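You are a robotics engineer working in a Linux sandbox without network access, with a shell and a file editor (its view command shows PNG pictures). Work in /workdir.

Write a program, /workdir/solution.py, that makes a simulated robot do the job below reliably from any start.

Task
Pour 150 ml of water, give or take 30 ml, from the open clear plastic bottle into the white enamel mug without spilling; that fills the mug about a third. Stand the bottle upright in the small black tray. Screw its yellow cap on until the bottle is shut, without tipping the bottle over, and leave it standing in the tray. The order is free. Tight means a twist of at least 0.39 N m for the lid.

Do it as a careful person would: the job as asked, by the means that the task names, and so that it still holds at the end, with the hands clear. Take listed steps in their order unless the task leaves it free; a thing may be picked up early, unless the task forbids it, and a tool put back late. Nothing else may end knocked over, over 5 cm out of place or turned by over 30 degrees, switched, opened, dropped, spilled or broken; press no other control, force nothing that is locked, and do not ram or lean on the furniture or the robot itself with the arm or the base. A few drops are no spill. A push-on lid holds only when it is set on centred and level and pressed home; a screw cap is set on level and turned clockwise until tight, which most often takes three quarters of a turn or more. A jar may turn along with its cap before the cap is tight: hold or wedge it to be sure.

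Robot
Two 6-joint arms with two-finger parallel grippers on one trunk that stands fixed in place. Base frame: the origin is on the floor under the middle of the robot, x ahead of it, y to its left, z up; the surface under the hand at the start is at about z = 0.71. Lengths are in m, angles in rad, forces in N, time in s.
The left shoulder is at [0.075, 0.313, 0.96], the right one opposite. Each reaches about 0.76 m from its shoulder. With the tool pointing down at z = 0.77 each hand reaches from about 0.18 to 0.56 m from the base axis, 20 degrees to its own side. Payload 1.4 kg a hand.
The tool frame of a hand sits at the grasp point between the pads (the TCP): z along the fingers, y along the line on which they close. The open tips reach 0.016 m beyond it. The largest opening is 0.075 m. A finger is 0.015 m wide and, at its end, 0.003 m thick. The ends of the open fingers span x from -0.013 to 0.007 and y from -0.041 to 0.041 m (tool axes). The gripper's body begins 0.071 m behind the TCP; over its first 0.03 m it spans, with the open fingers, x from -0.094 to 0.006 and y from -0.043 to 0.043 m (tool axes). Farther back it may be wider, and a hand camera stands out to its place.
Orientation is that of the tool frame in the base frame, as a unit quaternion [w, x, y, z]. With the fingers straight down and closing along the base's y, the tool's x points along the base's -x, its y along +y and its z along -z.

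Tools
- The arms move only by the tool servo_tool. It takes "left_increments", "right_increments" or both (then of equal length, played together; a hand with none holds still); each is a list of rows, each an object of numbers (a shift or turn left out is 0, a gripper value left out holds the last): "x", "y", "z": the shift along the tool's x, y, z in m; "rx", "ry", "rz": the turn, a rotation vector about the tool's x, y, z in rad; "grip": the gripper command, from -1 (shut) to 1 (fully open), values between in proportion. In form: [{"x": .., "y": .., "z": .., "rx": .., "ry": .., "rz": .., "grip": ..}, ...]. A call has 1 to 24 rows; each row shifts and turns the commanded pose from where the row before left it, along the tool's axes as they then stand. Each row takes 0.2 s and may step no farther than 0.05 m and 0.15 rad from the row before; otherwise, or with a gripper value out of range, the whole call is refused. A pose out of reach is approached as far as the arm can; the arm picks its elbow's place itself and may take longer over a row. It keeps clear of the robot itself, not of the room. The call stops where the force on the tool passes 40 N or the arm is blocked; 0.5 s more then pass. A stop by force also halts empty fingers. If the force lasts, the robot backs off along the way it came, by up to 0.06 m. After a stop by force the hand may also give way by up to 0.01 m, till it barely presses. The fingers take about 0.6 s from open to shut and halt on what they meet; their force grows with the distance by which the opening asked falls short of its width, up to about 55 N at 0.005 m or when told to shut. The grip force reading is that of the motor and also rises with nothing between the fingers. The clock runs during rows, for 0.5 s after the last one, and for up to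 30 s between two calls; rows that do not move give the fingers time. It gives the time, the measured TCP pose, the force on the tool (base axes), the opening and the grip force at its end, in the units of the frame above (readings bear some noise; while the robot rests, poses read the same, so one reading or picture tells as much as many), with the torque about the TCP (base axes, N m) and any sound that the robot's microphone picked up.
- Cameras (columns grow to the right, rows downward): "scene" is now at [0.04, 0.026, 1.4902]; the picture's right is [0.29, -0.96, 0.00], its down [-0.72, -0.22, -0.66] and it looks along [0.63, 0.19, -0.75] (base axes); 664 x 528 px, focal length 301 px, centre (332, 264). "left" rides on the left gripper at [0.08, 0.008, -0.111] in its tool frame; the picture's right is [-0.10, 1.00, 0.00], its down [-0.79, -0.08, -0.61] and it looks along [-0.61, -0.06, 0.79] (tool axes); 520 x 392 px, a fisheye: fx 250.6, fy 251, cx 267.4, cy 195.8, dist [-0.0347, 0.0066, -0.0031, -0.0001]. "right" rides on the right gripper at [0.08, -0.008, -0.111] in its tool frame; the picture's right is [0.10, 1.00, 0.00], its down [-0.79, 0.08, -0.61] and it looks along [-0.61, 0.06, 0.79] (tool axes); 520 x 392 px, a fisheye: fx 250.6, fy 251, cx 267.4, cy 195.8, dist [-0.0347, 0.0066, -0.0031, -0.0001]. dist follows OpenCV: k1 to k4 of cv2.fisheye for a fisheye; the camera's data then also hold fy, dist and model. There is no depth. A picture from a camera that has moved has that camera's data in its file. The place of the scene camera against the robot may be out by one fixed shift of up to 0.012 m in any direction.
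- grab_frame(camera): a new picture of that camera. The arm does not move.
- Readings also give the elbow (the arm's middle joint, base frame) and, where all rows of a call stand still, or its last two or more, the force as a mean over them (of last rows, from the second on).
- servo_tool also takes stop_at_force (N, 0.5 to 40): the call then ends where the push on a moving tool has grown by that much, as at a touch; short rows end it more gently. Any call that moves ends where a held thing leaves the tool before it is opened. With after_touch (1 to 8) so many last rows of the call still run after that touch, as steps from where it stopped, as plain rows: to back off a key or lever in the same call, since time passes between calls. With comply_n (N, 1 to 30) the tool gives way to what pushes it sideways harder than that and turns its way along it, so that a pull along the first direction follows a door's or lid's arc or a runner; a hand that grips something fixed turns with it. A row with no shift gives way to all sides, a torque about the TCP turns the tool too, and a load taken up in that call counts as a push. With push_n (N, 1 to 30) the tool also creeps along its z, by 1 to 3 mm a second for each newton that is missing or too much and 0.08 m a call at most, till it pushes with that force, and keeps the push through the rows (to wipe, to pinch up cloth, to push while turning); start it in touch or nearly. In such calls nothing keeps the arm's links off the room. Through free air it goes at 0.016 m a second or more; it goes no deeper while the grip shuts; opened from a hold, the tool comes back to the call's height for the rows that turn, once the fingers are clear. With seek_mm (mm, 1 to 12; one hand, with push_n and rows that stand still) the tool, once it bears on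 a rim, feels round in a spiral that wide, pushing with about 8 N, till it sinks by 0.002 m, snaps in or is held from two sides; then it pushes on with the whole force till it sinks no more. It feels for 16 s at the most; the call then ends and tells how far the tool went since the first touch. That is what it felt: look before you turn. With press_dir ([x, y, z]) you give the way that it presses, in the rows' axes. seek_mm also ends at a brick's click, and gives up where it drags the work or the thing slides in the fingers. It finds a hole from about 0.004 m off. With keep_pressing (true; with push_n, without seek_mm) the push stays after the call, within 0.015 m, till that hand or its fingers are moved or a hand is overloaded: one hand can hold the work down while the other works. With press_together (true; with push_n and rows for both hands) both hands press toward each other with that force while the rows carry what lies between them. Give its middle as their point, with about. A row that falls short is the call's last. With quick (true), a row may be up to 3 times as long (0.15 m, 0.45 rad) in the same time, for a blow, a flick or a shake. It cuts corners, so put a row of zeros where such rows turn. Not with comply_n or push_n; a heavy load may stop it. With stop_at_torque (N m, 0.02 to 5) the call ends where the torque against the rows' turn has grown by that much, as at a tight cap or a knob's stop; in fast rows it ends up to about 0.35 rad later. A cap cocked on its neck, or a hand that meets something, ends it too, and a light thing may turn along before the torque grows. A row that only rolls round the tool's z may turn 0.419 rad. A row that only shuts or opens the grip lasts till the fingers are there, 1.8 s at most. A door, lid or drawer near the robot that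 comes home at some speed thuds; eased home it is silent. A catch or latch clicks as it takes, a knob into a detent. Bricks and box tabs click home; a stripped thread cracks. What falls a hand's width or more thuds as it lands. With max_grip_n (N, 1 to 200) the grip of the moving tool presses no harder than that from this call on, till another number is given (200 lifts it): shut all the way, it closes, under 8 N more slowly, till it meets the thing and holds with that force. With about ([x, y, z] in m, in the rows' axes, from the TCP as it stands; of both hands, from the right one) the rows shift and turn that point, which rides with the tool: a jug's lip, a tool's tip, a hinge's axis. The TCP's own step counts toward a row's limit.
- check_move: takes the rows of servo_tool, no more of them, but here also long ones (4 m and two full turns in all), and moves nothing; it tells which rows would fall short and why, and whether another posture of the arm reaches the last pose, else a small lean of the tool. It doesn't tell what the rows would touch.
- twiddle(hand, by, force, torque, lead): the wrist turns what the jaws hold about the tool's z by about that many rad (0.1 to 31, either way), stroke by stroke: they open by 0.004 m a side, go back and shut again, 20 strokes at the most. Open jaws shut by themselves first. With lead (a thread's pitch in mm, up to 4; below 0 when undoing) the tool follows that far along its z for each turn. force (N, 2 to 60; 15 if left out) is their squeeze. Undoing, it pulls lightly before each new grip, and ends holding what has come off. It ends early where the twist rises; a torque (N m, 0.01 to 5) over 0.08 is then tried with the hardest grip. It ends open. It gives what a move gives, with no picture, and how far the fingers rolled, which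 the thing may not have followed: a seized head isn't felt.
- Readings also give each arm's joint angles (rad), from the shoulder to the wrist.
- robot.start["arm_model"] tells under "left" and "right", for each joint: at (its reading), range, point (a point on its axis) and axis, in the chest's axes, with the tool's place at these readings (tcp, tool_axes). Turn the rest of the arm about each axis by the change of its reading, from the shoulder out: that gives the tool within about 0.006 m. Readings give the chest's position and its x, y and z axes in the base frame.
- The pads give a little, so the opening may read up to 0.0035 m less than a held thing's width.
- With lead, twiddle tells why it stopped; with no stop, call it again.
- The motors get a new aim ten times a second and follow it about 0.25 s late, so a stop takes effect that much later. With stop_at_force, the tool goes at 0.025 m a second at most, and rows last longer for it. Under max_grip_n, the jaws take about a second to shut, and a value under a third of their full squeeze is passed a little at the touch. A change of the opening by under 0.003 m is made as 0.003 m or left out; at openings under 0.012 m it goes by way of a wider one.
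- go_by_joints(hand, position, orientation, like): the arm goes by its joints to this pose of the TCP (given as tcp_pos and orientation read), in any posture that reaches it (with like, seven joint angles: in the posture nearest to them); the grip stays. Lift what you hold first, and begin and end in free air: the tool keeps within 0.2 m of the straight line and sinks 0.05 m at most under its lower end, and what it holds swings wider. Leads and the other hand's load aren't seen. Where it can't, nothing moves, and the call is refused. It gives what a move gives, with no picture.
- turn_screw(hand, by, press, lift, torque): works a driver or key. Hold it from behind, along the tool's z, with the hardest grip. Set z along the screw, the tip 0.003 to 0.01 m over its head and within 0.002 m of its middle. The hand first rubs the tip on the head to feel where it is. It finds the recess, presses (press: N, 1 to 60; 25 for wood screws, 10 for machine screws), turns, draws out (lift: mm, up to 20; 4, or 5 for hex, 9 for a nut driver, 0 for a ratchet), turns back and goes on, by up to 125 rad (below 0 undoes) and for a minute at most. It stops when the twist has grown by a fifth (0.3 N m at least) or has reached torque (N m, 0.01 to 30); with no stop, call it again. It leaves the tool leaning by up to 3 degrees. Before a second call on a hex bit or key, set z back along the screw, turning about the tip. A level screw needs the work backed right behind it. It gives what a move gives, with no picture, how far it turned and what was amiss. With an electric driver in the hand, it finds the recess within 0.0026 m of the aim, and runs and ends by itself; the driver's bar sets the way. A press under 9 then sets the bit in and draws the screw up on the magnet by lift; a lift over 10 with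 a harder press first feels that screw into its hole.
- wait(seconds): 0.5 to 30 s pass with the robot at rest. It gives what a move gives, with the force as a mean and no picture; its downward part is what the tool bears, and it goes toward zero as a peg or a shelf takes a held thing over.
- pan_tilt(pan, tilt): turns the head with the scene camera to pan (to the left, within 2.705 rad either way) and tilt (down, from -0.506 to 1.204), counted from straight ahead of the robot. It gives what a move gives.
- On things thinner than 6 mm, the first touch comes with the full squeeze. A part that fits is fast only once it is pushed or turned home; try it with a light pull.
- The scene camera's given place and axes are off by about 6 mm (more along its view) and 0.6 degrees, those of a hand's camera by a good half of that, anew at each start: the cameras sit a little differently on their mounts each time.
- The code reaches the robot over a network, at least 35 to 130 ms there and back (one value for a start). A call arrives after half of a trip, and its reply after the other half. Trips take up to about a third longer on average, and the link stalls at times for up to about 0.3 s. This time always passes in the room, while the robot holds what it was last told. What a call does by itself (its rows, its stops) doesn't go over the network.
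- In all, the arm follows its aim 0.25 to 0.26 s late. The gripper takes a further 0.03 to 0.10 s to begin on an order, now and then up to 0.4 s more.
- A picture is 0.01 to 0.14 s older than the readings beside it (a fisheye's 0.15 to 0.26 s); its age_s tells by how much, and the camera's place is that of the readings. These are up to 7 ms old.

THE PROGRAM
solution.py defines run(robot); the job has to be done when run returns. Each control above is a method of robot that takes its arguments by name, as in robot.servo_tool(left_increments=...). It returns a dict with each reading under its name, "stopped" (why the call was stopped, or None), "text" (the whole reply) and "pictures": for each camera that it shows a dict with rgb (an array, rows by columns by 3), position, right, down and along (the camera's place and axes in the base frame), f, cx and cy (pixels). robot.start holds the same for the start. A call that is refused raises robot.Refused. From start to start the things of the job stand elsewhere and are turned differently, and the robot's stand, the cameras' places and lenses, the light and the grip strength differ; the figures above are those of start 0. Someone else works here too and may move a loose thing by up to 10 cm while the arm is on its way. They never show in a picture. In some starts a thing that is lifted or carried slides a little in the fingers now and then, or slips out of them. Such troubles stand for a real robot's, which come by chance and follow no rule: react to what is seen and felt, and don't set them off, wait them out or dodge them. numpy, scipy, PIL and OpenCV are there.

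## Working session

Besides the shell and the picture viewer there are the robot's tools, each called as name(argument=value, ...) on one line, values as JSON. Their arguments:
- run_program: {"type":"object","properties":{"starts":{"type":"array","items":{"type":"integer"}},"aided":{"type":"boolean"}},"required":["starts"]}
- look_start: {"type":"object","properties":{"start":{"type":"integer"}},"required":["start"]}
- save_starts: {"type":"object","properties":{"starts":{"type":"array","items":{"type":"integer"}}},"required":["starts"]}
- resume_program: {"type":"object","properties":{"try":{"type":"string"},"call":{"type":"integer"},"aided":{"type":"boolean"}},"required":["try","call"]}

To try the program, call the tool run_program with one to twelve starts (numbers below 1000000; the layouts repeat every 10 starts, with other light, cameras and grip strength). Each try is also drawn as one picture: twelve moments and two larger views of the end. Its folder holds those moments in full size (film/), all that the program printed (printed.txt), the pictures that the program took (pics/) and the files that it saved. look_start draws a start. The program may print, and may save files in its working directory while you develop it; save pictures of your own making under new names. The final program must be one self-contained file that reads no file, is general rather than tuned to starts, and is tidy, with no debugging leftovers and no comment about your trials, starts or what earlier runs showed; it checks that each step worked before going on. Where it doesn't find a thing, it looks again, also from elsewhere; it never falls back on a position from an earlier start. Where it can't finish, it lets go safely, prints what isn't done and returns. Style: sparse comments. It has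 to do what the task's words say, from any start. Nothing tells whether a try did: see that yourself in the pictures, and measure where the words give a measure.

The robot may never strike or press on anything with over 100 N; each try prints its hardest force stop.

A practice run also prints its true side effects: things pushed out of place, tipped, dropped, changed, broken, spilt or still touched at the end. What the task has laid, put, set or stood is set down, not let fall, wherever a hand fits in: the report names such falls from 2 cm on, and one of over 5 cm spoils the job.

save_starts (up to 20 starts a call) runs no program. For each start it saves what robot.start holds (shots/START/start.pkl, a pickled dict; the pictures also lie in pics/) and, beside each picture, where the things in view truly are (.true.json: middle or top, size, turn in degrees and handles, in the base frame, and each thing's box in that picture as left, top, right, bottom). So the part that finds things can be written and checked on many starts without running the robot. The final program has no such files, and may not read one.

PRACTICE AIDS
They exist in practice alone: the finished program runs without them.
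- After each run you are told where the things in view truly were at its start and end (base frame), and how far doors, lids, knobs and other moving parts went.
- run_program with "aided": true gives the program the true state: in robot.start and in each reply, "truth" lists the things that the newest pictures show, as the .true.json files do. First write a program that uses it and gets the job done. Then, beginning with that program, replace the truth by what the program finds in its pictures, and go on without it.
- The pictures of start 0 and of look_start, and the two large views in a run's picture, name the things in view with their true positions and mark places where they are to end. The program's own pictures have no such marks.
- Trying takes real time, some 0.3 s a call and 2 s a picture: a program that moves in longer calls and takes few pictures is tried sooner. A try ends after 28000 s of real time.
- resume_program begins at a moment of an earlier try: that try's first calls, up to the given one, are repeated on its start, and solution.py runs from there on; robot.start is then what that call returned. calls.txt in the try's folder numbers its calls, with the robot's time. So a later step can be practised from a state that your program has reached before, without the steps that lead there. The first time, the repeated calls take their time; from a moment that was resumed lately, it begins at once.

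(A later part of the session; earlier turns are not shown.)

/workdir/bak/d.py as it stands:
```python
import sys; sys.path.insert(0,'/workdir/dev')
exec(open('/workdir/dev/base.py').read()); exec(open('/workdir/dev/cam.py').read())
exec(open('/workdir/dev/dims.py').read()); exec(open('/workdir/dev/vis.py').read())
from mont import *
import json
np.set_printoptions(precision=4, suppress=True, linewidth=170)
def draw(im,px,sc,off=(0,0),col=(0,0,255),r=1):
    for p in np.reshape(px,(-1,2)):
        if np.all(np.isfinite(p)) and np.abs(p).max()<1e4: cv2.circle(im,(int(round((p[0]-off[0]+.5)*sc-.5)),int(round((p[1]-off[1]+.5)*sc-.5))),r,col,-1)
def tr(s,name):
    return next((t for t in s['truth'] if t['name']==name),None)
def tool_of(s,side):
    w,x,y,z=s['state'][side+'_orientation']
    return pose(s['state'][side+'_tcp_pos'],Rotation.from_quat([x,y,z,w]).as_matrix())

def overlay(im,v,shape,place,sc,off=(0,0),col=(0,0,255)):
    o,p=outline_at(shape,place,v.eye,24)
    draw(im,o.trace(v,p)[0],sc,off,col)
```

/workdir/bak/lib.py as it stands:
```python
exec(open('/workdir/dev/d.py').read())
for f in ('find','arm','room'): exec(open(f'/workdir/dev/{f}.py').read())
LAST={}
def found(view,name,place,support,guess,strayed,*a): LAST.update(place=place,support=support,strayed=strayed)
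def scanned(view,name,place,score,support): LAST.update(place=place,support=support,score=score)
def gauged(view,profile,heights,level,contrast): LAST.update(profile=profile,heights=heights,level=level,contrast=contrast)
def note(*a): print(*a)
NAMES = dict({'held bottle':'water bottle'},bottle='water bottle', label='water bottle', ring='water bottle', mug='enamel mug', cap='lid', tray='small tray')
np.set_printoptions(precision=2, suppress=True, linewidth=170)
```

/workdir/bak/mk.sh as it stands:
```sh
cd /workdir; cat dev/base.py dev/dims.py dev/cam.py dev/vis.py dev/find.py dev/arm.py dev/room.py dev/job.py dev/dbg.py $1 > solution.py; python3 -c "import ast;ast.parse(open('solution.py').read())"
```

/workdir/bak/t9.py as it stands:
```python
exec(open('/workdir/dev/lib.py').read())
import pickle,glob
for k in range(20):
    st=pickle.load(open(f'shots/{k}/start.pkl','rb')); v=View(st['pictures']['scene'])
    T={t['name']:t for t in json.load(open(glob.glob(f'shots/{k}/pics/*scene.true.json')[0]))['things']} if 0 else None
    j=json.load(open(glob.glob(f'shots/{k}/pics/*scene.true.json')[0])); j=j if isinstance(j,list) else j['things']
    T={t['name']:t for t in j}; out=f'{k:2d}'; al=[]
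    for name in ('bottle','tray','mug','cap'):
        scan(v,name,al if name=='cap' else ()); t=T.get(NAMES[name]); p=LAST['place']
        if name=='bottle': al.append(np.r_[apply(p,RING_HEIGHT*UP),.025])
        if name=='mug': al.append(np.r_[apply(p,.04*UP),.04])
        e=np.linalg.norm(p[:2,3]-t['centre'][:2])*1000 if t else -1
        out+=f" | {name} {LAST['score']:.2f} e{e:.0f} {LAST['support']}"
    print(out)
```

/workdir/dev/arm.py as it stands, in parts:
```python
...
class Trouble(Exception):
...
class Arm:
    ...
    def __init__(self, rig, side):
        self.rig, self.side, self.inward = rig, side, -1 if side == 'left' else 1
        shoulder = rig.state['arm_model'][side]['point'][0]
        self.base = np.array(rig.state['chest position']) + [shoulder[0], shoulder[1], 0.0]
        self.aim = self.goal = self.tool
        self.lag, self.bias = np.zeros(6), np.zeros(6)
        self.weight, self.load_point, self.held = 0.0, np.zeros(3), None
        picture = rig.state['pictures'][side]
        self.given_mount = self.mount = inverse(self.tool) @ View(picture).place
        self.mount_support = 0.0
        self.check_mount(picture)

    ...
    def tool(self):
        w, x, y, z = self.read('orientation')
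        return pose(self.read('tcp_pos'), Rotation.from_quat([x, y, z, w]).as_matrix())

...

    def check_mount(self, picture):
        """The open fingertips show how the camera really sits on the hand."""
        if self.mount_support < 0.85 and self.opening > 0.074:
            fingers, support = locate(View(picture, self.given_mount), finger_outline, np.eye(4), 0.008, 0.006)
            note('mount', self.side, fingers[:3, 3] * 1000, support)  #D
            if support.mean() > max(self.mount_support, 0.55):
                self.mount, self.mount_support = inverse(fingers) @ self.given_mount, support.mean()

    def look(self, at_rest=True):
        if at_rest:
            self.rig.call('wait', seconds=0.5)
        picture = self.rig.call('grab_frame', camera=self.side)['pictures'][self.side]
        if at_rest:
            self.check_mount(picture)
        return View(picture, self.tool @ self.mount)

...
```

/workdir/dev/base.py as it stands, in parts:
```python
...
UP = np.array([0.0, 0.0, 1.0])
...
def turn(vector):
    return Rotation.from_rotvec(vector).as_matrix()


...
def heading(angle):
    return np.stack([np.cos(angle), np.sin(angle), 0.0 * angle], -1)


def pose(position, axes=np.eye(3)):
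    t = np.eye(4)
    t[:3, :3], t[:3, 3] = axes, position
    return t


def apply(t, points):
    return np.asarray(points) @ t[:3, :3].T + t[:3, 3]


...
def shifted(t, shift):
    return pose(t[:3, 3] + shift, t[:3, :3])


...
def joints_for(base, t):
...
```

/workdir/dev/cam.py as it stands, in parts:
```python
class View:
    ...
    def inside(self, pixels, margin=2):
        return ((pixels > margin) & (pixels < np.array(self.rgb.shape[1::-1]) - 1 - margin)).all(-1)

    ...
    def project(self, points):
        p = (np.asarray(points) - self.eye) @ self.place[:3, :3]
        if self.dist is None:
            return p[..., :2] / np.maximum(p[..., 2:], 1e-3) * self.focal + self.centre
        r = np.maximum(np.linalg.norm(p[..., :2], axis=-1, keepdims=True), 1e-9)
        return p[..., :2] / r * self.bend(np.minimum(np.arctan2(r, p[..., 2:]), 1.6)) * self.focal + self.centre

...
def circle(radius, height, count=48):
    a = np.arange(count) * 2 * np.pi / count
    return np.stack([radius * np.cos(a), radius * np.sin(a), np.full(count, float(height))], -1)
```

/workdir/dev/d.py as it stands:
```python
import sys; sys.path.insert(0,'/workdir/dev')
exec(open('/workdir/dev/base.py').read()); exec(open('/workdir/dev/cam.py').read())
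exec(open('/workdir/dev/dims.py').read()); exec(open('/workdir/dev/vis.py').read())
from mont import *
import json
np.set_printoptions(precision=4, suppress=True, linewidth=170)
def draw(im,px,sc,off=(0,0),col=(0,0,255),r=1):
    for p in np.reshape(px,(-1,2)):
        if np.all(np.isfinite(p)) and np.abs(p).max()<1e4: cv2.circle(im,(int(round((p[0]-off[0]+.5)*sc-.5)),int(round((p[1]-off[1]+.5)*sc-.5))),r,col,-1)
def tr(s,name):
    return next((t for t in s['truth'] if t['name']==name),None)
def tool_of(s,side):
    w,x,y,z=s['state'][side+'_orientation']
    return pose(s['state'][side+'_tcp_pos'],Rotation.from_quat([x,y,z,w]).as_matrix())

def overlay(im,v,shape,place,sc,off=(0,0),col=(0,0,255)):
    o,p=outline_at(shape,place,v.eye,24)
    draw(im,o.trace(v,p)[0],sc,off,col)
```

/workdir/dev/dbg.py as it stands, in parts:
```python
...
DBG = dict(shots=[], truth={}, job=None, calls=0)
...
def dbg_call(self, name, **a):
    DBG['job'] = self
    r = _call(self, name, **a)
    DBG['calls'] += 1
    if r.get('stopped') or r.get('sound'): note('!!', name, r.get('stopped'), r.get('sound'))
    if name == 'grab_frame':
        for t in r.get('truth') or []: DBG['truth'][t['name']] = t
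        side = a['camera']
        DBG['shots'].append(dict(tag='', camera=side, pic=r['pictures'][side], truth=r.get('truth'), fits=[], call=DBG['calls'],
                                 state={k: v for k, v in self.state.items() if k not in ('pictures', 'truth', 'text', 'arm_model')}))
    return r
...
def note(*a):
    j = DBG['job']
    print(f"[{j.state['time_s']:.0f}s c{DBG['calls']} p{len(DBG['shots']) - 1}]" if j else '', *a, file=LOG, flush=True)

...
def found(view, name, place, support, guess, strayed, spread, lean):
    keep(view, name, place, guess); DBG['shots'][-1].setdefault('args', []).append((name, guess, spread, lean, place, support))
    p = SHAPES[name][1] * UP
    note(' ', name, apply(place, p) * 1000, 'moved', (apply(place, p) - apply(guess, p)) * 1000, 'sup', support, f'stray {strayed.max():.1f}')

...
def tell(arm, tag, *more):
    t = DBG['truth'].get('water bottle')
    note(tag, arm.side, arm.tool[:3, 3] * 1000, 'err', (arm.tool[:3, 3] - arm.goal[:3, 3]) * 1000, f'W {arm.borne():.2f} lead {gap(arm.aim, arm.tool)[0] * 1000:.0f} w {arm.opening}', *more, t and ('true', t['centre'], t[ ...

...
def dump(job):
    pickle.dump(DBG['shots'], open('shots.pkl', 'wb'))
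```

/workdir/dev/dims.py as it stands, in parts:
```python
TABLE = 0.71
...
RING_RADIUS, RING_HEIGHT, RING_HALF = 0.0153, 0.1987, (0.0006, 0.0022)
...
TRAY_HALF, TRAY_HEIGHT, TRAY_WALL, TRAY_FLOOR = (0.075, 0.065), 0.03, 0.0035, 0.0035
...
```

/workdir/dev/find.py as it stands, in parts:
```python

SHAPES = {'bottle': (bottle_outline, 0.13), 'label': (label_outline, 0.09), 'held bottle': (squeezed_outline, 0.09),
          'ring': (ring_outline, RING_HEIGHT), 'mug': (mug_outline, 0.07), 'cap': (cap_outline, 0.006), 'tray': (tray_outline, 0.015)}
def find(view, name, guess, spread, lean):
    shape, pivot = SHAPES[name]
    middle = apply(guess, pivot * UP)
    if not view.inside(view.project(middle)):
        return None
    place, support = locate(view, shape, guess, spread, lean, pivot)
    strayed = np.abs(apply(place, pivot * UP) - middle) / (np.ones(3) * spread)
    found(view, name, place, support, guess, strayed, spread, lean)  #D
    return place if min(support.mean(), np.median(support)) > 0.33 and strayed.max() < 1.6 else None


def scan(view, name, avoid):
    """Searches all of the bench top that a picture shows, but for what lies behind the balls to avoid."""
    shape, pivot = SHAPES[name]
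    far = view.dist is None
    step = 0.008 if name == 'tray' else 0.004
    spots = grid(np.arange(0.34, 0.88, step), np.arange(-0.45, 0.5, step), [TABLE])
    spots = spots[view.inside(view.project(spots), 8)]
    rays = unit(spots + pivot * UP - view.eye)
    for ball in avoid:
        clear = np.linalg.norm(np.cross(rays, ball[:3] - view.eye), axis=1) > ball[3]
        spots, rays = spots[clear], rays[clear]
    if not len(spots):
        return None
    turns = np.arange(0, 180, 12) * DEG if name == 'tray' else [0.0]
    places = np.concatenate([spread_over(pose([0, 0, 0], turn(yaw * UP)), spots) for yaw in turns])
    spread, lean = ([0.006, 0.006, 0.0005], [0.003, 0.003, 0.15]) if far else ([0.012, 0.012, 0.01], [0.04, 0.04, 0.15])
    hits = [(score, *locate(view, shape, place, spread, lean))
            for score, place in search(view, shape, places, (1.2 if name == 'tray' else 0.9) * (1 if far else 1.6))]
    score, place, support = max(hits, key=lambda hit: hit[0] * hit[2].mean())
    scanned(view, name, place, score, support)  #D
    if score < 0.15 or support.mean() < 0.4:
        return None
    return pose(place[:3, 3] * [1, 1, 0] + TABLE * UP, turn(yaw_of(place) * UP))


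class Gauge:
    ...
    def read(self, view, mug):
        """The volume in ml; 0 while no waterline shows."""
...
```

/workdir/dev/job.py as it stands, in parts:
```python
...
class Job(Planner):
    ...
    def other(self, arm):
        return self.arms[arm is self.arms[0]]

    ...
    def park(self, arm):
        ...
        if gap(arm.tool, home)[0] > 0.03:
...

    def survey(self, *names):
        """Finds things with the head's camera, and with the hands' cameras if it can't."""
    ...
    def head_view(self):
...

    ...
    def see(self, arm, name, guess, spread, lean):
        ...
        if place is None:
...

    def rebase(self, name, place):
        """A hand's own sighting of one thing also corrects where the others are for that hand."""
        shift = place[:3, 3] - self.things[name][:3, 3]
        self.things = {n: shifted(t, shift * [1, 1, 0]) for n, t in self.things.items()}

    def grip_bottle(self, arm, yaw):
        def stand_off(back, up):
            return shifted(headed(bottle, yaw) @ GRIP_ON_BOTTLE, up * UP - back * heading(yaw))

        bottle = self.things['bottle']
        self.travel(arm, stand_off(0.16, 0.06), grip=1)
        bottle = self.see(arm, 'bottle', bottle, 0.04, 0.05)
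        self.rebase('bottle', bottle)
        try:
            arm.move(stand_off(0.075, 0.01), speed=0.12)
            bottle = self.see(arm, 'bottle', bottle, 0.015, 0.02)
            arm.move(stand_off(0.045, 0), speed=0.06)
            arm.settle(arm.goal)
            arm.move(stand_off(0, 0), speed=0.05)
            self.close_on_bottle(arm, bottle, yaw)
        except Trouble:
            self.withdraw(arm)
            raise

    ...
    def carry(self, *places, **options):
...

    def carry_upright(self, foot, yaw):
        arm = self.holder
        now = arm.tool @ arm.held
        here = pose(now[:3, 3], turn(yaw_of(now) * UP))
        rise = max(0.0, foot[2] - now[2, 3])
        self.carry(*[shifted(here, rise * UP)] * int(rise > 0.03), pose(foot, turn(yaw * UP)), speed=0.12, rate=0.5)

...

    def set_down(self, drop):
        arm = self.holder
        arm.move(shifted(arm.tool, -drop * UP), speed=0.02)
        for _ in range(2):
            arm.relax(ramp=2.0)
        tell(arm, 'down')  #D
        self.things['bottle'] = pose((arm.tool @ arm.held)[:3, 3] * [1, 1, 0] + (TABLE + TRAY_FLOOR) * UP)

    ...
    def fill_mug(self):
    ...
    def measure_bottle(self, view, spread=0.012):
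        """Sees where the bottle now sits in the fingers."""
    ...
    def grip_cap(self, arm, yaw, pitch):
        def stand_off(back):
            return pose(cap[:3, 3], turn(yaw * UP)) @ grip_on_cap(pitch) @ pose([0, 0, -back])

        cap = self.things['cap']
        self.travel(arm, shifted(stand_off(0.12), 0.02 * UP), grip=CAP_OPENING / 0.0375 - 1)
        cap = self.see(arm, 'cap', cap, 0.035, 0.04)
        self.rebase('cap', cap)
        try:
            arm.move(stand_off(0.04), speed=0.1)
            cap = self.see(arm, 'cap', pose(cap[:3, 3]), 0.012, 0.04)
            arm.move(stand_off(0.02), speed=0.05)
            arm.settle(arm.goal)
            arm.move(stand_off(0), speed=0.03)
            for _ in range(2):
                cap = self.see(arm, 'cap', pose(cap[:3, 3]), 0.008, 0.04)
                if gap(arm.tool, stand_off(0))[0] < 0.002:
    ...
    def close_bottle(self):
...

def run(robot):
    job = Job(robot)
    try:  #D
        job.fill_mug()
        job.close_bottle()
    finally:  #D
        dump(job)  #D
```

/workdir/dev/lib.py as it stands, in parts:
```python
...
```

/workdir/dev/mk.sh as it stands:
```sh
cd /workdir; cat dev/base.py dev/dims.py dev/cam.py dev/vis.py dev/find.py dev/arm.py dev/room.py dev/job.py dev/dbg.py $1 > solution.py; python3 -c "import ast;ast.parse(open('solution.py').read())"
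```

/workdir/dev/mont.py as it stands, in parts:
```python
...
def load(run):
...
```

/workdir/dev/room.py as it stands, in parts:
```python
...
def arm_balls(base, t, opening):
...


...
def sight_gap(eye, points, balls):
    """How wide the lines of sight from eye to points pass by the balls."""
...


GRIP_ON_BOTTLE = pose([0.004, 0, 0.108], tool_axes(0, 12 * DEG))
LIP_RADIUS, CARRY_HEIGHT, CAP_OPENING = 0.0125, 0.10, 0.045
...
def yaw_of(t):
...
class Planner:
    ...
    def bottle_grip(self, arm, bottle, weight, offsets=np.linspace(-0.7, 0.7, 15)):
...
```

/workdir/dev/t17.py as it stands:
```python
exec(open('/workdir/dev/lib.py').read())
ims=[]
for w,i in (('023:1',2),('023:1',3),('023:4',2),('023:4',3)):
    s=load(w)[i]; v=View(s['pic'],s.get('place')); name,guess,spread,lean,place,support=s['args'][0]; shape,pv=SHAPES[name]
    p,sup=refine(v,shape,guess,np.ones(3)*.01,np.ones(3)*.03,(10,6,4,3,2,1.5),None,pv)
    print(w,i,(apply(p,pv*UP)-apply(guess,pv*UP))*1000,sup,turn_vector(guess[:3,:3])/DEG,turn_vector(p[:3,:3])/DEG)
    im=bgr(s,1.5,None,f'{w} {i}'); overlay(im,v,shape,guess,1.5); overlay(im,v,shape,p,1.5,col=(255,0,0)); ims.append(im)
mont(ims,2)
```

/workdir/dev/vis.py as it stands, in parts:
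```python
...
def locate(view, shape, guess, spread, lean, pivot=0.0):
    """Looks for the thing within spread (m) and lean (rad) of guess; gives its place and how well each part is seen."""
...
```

View /workdir/dev/m0.png

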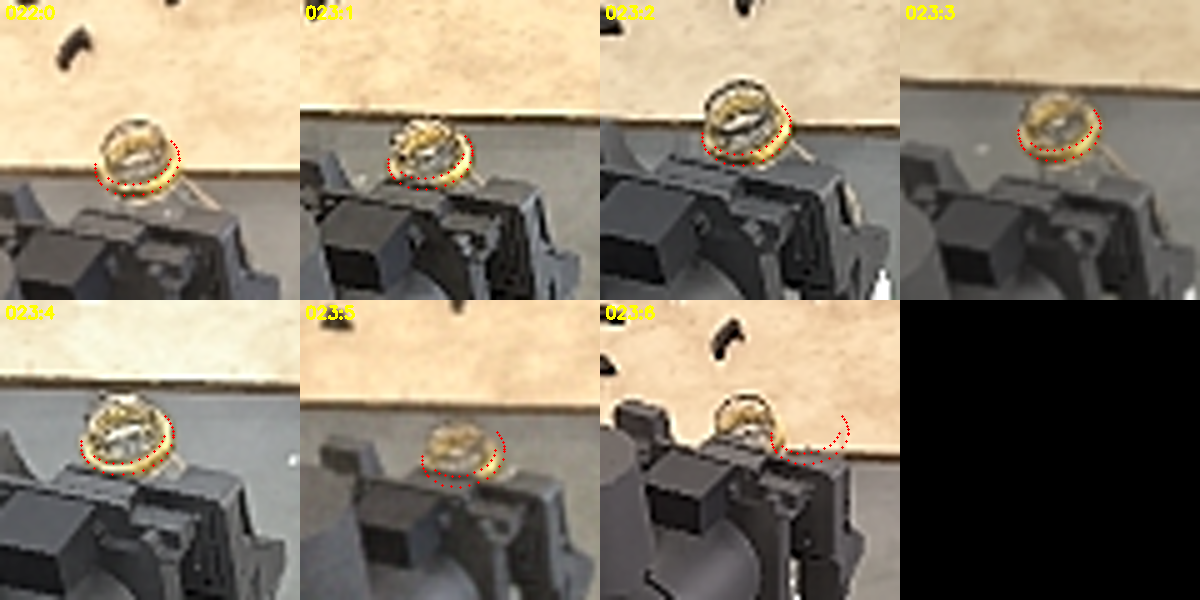

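```bash
cd /workdir; cat > dev/t19.py <<'EOF'
exec(open('/workdir/dev/lib.py').read())
eye=View(load('023:1')[6]['pic']).eye; print(eye)
for inward in (-1,1):
    base=np.array([.075,-.313*inward,.96])
    for r,h in ((.42,.13),(.38,.13)):
      for yaw in (.2,.4,.55,.7,.9):
        b=pose(base*[1,1,0]+r*heading(.2*inward)+(TABLE+h)*UP,turn(yaw*inward*UP)); t=b@GRIP_ON_BOTTLE
        balls=arm_balls(base,t,.06); q,m=joints_for(base,t)
        print(inward,r,yaw,'ring gap',round(sight_gap(eye,apply(b,circle(.0153,RING_HEIGHT,8)),balls),3),'margin',round(m,3),q)
EOF
python3 dev/t19.py
```

```text
[0.04 0.   1.49]
-1 0.42 0.2 ring gap 0.008 margin 0.045 [-0.2   0.02  2.61 -0.84  0.    0.  ]
-1 0.42 0.4 ring gap 0.01 margin 0.047 [-0.09  0.03  2.59 -0.83 -0.3   0.07]
-1 0.42 0.55 ring gap 0.011 margin 0.051 [-0.02  0.06  2.55 -0.79 -0.52  0.12]
-1 0.42 0.7 ring gap 0.012 margin 0.057 [ 0.04  0.1   2.49 -0.73 -0.72  0.19]
-1 0.42 0.9 ring gap 0.012 margin 0.056 [ 0.11  0.16  2.37 -0.59 -0.97  0.32]
-1 0.38 0.2 ring gap 0.009 margin 0.03 [-0.2  -0.15  2.75 -0.83  0.   -0.  ]
-1 0.38 0.4 ring gap 0.01 margin 0.032 [-0.07 -0.13  2.73 -0.81 -0.32  0.07]
-1 0.38 0.55 ring gap 0.011 margin 0.036 [ 0.01 -0.09  2.69 -0.78 -0.55  0.13]
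-1 0.38 0.7 ring gap 0.012 margin 0.042 [ 0.08 -0.04  2.63 -0.73 -0.76  0.2 ]
-1 0.38 0.9 ring gap 0.013 margin 0.052 [ 0.15  0.03  2.52 -0.57 -1.01  0.35]
1 0.42 0.2 ring gap 0.008 margin 0.045 [ 0.2   0.02  2.61 -0.84 -0.   -0.  ]
1 0.42 0.4 ring gap 0.01 margin 0.047 [ 0.09  0.03  2.59 -0.83  0.3  -0.07]
1 0.42 0.55 ring gap 0.011 margin 0.051 [ 0.02  0.06  2.55 -0.79  0.52 -0.12]
1 0.42 0.7 ring gap 0.012 margin 0.057 [-0.04  0.1   2.49 -0.73  0.72 -0.19]
1 0.42 0.9 ring gap 0.012 margin 0.056 [-0.11  0.16  2.37 -0.59  0.97 -0.32]
1 0.38 0.2 ring gap 0.009 margin 0.03 [ 0.2  -0.15  2.75 -0.83 -0.    0.  ]
1 0.38 0.4 ring gap 0.011 margin 0.032 [ 0.07 -0.13  2.73 -0.81  0.32 -0.07]
1 0.38 0.55 ring gap 0.011 margin 0.036 [-0.01 -0.09  2.69 -0.78  0.55 -0.13]
1 0.38 0.7 ring gap 0.012 margin 0.042 [-0.08 -0.04  2.63 -0.73  0.76 -0.2 ]
1 0.38 0.9 ring gap 0.013 margin 0.052 [-0.15  0.03  2.52 -0.57  1.01 -0.35]
```

```bash
cd /workdir; python3 - <<'EOF'
import re
def sub(f,old,new,cnt=1):
    s=open(f).read(); assert s.count(old)>=1,(f,old); assert cnt==0 or s.count(old)==cnt,(f,old,s.count(old)); open(f,'w').write(s.replace(old,new))
def between(f,a,b,new):
    s=open(f).read(); i=s.index(a); j=s.index(b,i); open(f,'w').write(s[:i]+new+s[j:])
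open('dev/ed.py','w').write('''def sub(f,old,new,cnt=1):
    f='/workdir/dev/'+f+'.py'; s=open(f).read(); assert s.count(old)>=1,(f,old); assert cnt==0 or s.count(old)==cnt,(f,old,s.count(old)); open(f,'w').write(s.replace(old,new))
def between(f,a,b,new):
    f='/workdir/dev/'+f+'.py'; s=open(f).read(); i=s.index(a); j=s.index(b,i) if b else len(s); open(f,'w').write(s[:i]+new+s[j:])
''')
exec(open('dev/ed.py').read())
sub('arm','''        self.aim = self.goal = self.tool
''','''        self.offset = np.zeros(3)
        self.aim = self.goal = self.tool
''')
sub('arm',"return pose(self.read('tcp_pos'), Rotation","return pose(self.read('tcp_pos') + self.offset, Rotation")
sub('arm','''    def check_mount(self''','''    def align(self, shift):
        """Shifts the arm's readings so that they agree with the head's camera."""
        self.offset, self.base = self.offset + shift, self.base + shift
        self.aim, self.goal = shifted(self.aim, shift), shifted(self.goal, shift)
        note('align', self.side, self.offset * 1000)  #D

    def check_mount(self''')
between('find',"SHAPES = ","def scan(",'''SHAPES = {'bottle': (bottle_outline, 0.13, 0.36), 'label': (label_outline, 0.09, 0.56), 'held bottle': (squeezed_outline, 0.09, 0.56),
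          'ring': (ring_outline, RING_HEIGHT, 0.42), 'mug': (mug_outline, 0.07, 0.45), 'cap': (cap_outline, 0.006, 0.4),
          'tray': (tray_outline, 0.015, 0.25)}


def find(view, name, guess, spread, lean):
    shape, pivot, least_support = SHAPES[name]
    middle = apply(guess, pivot * UP)
    if not view.inside(view.project(middle)):
        return None
    place, support = locate(view, shape, guess, spread, lean, pivot)
    strayed = np.abs(apply(place, pivot * UP) - middle) / (np.ones(3) * spread)
    found(view, name, place, support, guess, strayed, spread, lean)  #D
    return place if support.mean() > least_support and strayed.max() < 1.6 else None


''')
sub('find',"    shape, pivot = SHAPES[name]\n","    shape, pivot, _ = SHAPES[name]\n")
between('job',"    def rebase(","    def grip_bottle(",'''    def align(self, arm, name):
        seen, known, pivot = self.see(arm, name, self.things[name], 0.04, 0.05), self.things[name], SHAPES[name][1] * UP
        shift = apply(known, pivot) - apply(seen, pivot)
        arm.align(shift)
        return shifted(seen, shift)

''')
sub('job','''        bottle = self.see(arm, 'bottle', bottle, 0.04, 0.05)
        self.rebase('bottle', bottle)
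''','''        bottle = self.align(arm, 'bottle')
''')
sub('job','''        cap = self.see(arm, 'cap', cap, 0.035, 0.04)
        self.rebase('cap', cap)
''','''        cap = self.align(arm, 'cap')
''')
between('job',"    def carry_upright(","    def set_down(",'''    def carry_upright(self, foot, yaw, lean=0.0):
        arm = self.holder
        now = arm.tool @ arm.held
        here = pose(now[:3, 3], turn(yaw_of(now) * UP))
        rise = max(0.0, foot[2] - now[2, 3])
        self.carry(*[shifted(here, rise * UP)] * int(rise > 0.03), pose(foot, turn(yaw * UP) @ turn([0, lean, 0])), speed=0.12, rate=0.5)

    def hold_aside(self):
        """Holds the bottle out of the way, leaning so that the head's camera sees its neck."""
        arm = self.holder
        self.park(self.other(arm))
        self.carry_upright(arm.base * [1, 1, 0] + 0.42 * heading(0.2 * arm.inward) + (TABLE + 0.13) * UP, 0.4 * arm.inward, -0.15)
        self.measure_bottle(arm.look())
        self.things['bottle'] = arm.tool @ arm.held

    def sight_neck(self, view, spread):
        arm = self.holder
        felt = arm.tool @ arm.held
        ring = find(view, 'ring', felt, [spread, spread, 0.001], 0.01)
        if ring is not None:
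            arm.align(apply(ring, RING_HEIGHT * UP) - apply(felt, RING_HEIGHT * UP))
        return ring is not None

    def stand_bottle(self):
        """Sets the held bottle down in the tray, guided by the head's camera, and keeps hold of it."""
        arm = self.holder
        self.hold_aside()
        self.survey('tray', 'mug')
        sighted = self.sight_neck(self.head_view(), 0.04)
        tray = shifted(self.things['tray'], TRAY_FLOOR * UP)
        yaw = self.bottle_grip(arm, tray, self.bottle_weight)[1]
        self.carry_upright(tray[:3, 3] + CARRY_HEIGHT * UP, yaw)
        view = self.head_view()
        sighted |= self.sight_neck(view, 0.015 if sighted else 0.04)
        if not sighted or find(view, 'tray', self.things['tray'], [0.008, 0.008, 0.001], 0.005) is None:
            raise Trouble('cannot see the bottle over the tray')
        self.measure_bottle(arm.look())
        for height in (0.05, 0.015):
            self.carry(pose(tray[:3, 3] + height * UP, turn(yaw * UP)), speed=0.06)
            tell(arm, 'over tray')  #D
        self.set_down((arm.tool @ arm.held)[2, 3] - tray[2, 3])

''')
between('job',"def run(robot)",None,'''def run(robot):
    job = Job(robot)
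    try:  #D
        job.fill_mug()
        job.close_bottle()
    finally:  #D
        dump(job)  #D
''')
sub('dbg',"'true', t['centre'], t['tilt']","'true', t['centre'], t['tilt']")
sub('dbg',"    if name == 'grab_frame':\n        for t in r.get('truth') or []: DBG['truth'][t['name']] = t\n","    for t in r.get('truth') or []: DBG['truth'][t['name']] = t\n    if name == 'grab_frame':\n")
EOF
sed -i 's/shape,pv=SHAPES\[name\]/shape,pv,_=SHAPES[name]/' dev/t17.py; python3 dev/t9.py 2>&1 | tail -25; sh dev/mk.sh
```

```text
 0 | bottle 0.45 e1 [0.82 0.18 0.78 0.58] | tray 0.41 e2 [0.86 1.   1.   0.99] | mug 0.46 e13 [0.63 0.54 0.92] | cap 0.78 e1 [0.97 1.   0.79]
 1 | bottle 0.57 e10 [0.75 0.75 0.77 0.87] | tray 0.46 e9 [1.   0.23 1.   0.95] | mug 0.51 e24 [0.71 0.58 0.87] | cap 0.86 e-1 [1. 1. 1.]
 2 | bottle 0.44 e18 [0.97 0.15 0.92 0.71] | tray 0.30 e14 [0.41 1.   0.87 1.  ] | mug 0.54 e28 [0.66 0.7  0.89] | cap 0.86 e19 [1. 1. 1.]
 3 | bottle 0.42 e23 [0.53 0.12 0.84 0.69] | tray 0.40 e17 [0.96 0.42 1.   0.42] | mug 0.48 e24 [0.46 0.4  0.79] | cap 0.79 e-1 [1.   0.95 0.93]
 4 | bottle 0.42 e18 [0.52 0.23 0.69 0.77] | tray 0.31 e13 [1.   0.55 1.   0.5 ] | mug 0.54 e26 [0.63 0.66 0.87] | cap 0.83 e-1 [1.   1.   0.98]
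 5 | bottle 0.45 e3 [0.33 0.62 0.65 0.49] | tray 0.51 e3 [0.2  0.96 0.99 0.99] | mug 0.41 e15 [0.56 0.49 0.88] | cap 0.84 e3 [1. 1. 1.]
 6 | bottle 0.61 e20 [0.9  0.75 0.77 0.93] | tray 0.28 e21 [1.   0.55 1.   0.5 ] | mug 0.53 e29 [0.73 0.63 0.74] | cap 0.78 e27 [0.97 1.   0.82]
 7 | bottle 0.35 e677 [0.   0.53 0.38 0.51] | tray 0.44 e13 [0.97 1.   0.25 1.  ] | mug 0.37 e9 [0.54 0.55 0.87] | cap 0.71 e-1 [0.93 1.   0.49]
 8 | bottle 0.56 e12 [0.91 0.6  0.87 0.6 ] | tray 0.28 e10 [1.   0.95 1.   0.2 ] | mug 0.45 e19 [0.59 0.66 0.86] | cap 0.83 e-1 [1. 1. 1.]
 9 | bottle 0.40 e17 [0.8  0.   0.86 0.62] | tray 0.28 e11 [0.08 0.84 0.94 0.99] | mug 0.41 e20 [0.57 0.47 0.91] | cap 0.82 e-1 [0.99 1.   0.94]
10 | bottle 0.47 e11 [0.83 0.26 0.91 0.67] | tray 0.39 e6 [0.89 1.   1.   1.  ] | mug 0.55 e20 [0.8  0.78 0.92] | cap 0.83 e8 [1.   1.   0.96]
11 | bottle 0.38 e597 [0.15 0.55 0.37 0.34] | tray 0.40 e26 [1.   0.17 1.   1.  ] | mug 0.45 e40 [0.61 0.6  0.89] | cap 0.79 e-1 [0.99 1.   0.83]
12 | bottle 0.47 e4 [0.7  0.   0.97 0.48] | tray 0.37 e5 [0.55 1.   0.96 1.  ] | mug 0.53 e16 [0.79 0.67 0.81] | cap 0.81 e3 [1.   1.   0.98]
13 | bottle 0.46 e14 [0.52 0.16 0.87 0.7 ] | tray 0.66 e9 [1.   0.56 1.   0.99] | mug 0.56 e23 [0.59 0.7  0.93] | cap 0.82 e-1 [1.   0.97 0.98]
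14 | bottle 0.37 e18 [0.4  0.08 0.67 0.75] | tray 0.29 e13 [0.99 0.15 1.   0.5 ] | mug 0.21 e57 [0.41 0.27 0.1 ] | cap 0.85 e-1 [1. 1. 1.]
15 | bottle 0.54 e10 [0.48 0.54 0.8  0.71] | tray 0.42 e11 [0.26 0.98 0.98 0.98] | mug 0.39 e20 [0.5  0.26 0.88] | cap 0.77 e15 [0.89 0.96 0.83]
16 | bottle 0.41 e12 [0.17 0.56 0.73 0.63] | tray 0.30 e13 [1.   0.12 1.   0.5 ] | mug 0.49 e27 [0.6  0.45 0.97] | cap 0.82 e13 [1.   1.   0.97]
17 | bottle 0.33 e13 [0.57 0.05 0.84 0.69] | tray 0.47 e4 [0.8  0.99 0.4  1.  ] | mug 0.37 e14 [0.55 0.5  0.88] | cap 0.77 e-1 [0.96 0.89 0.9 ]
18 | bottle 0.56 e6 [0.9  0.57 0.74 0.56] | tray 0.28 e5 [0.92 0.5  1.   0.19] | mug 0.47 e9 [0.56 0.53 0.84] | cap 0.84 e6 [1. 1. 1.]
19 | bottle 0.41 e21 [0.73 0.   0.91 0.57] | tray 0.43 e16 [0.28 0.87 0.54 1.  ] | mug 0.44 e30 [0.58 0.49 0.87] | cap 0.79 e-1 [0.95 0.98 0.89]
```

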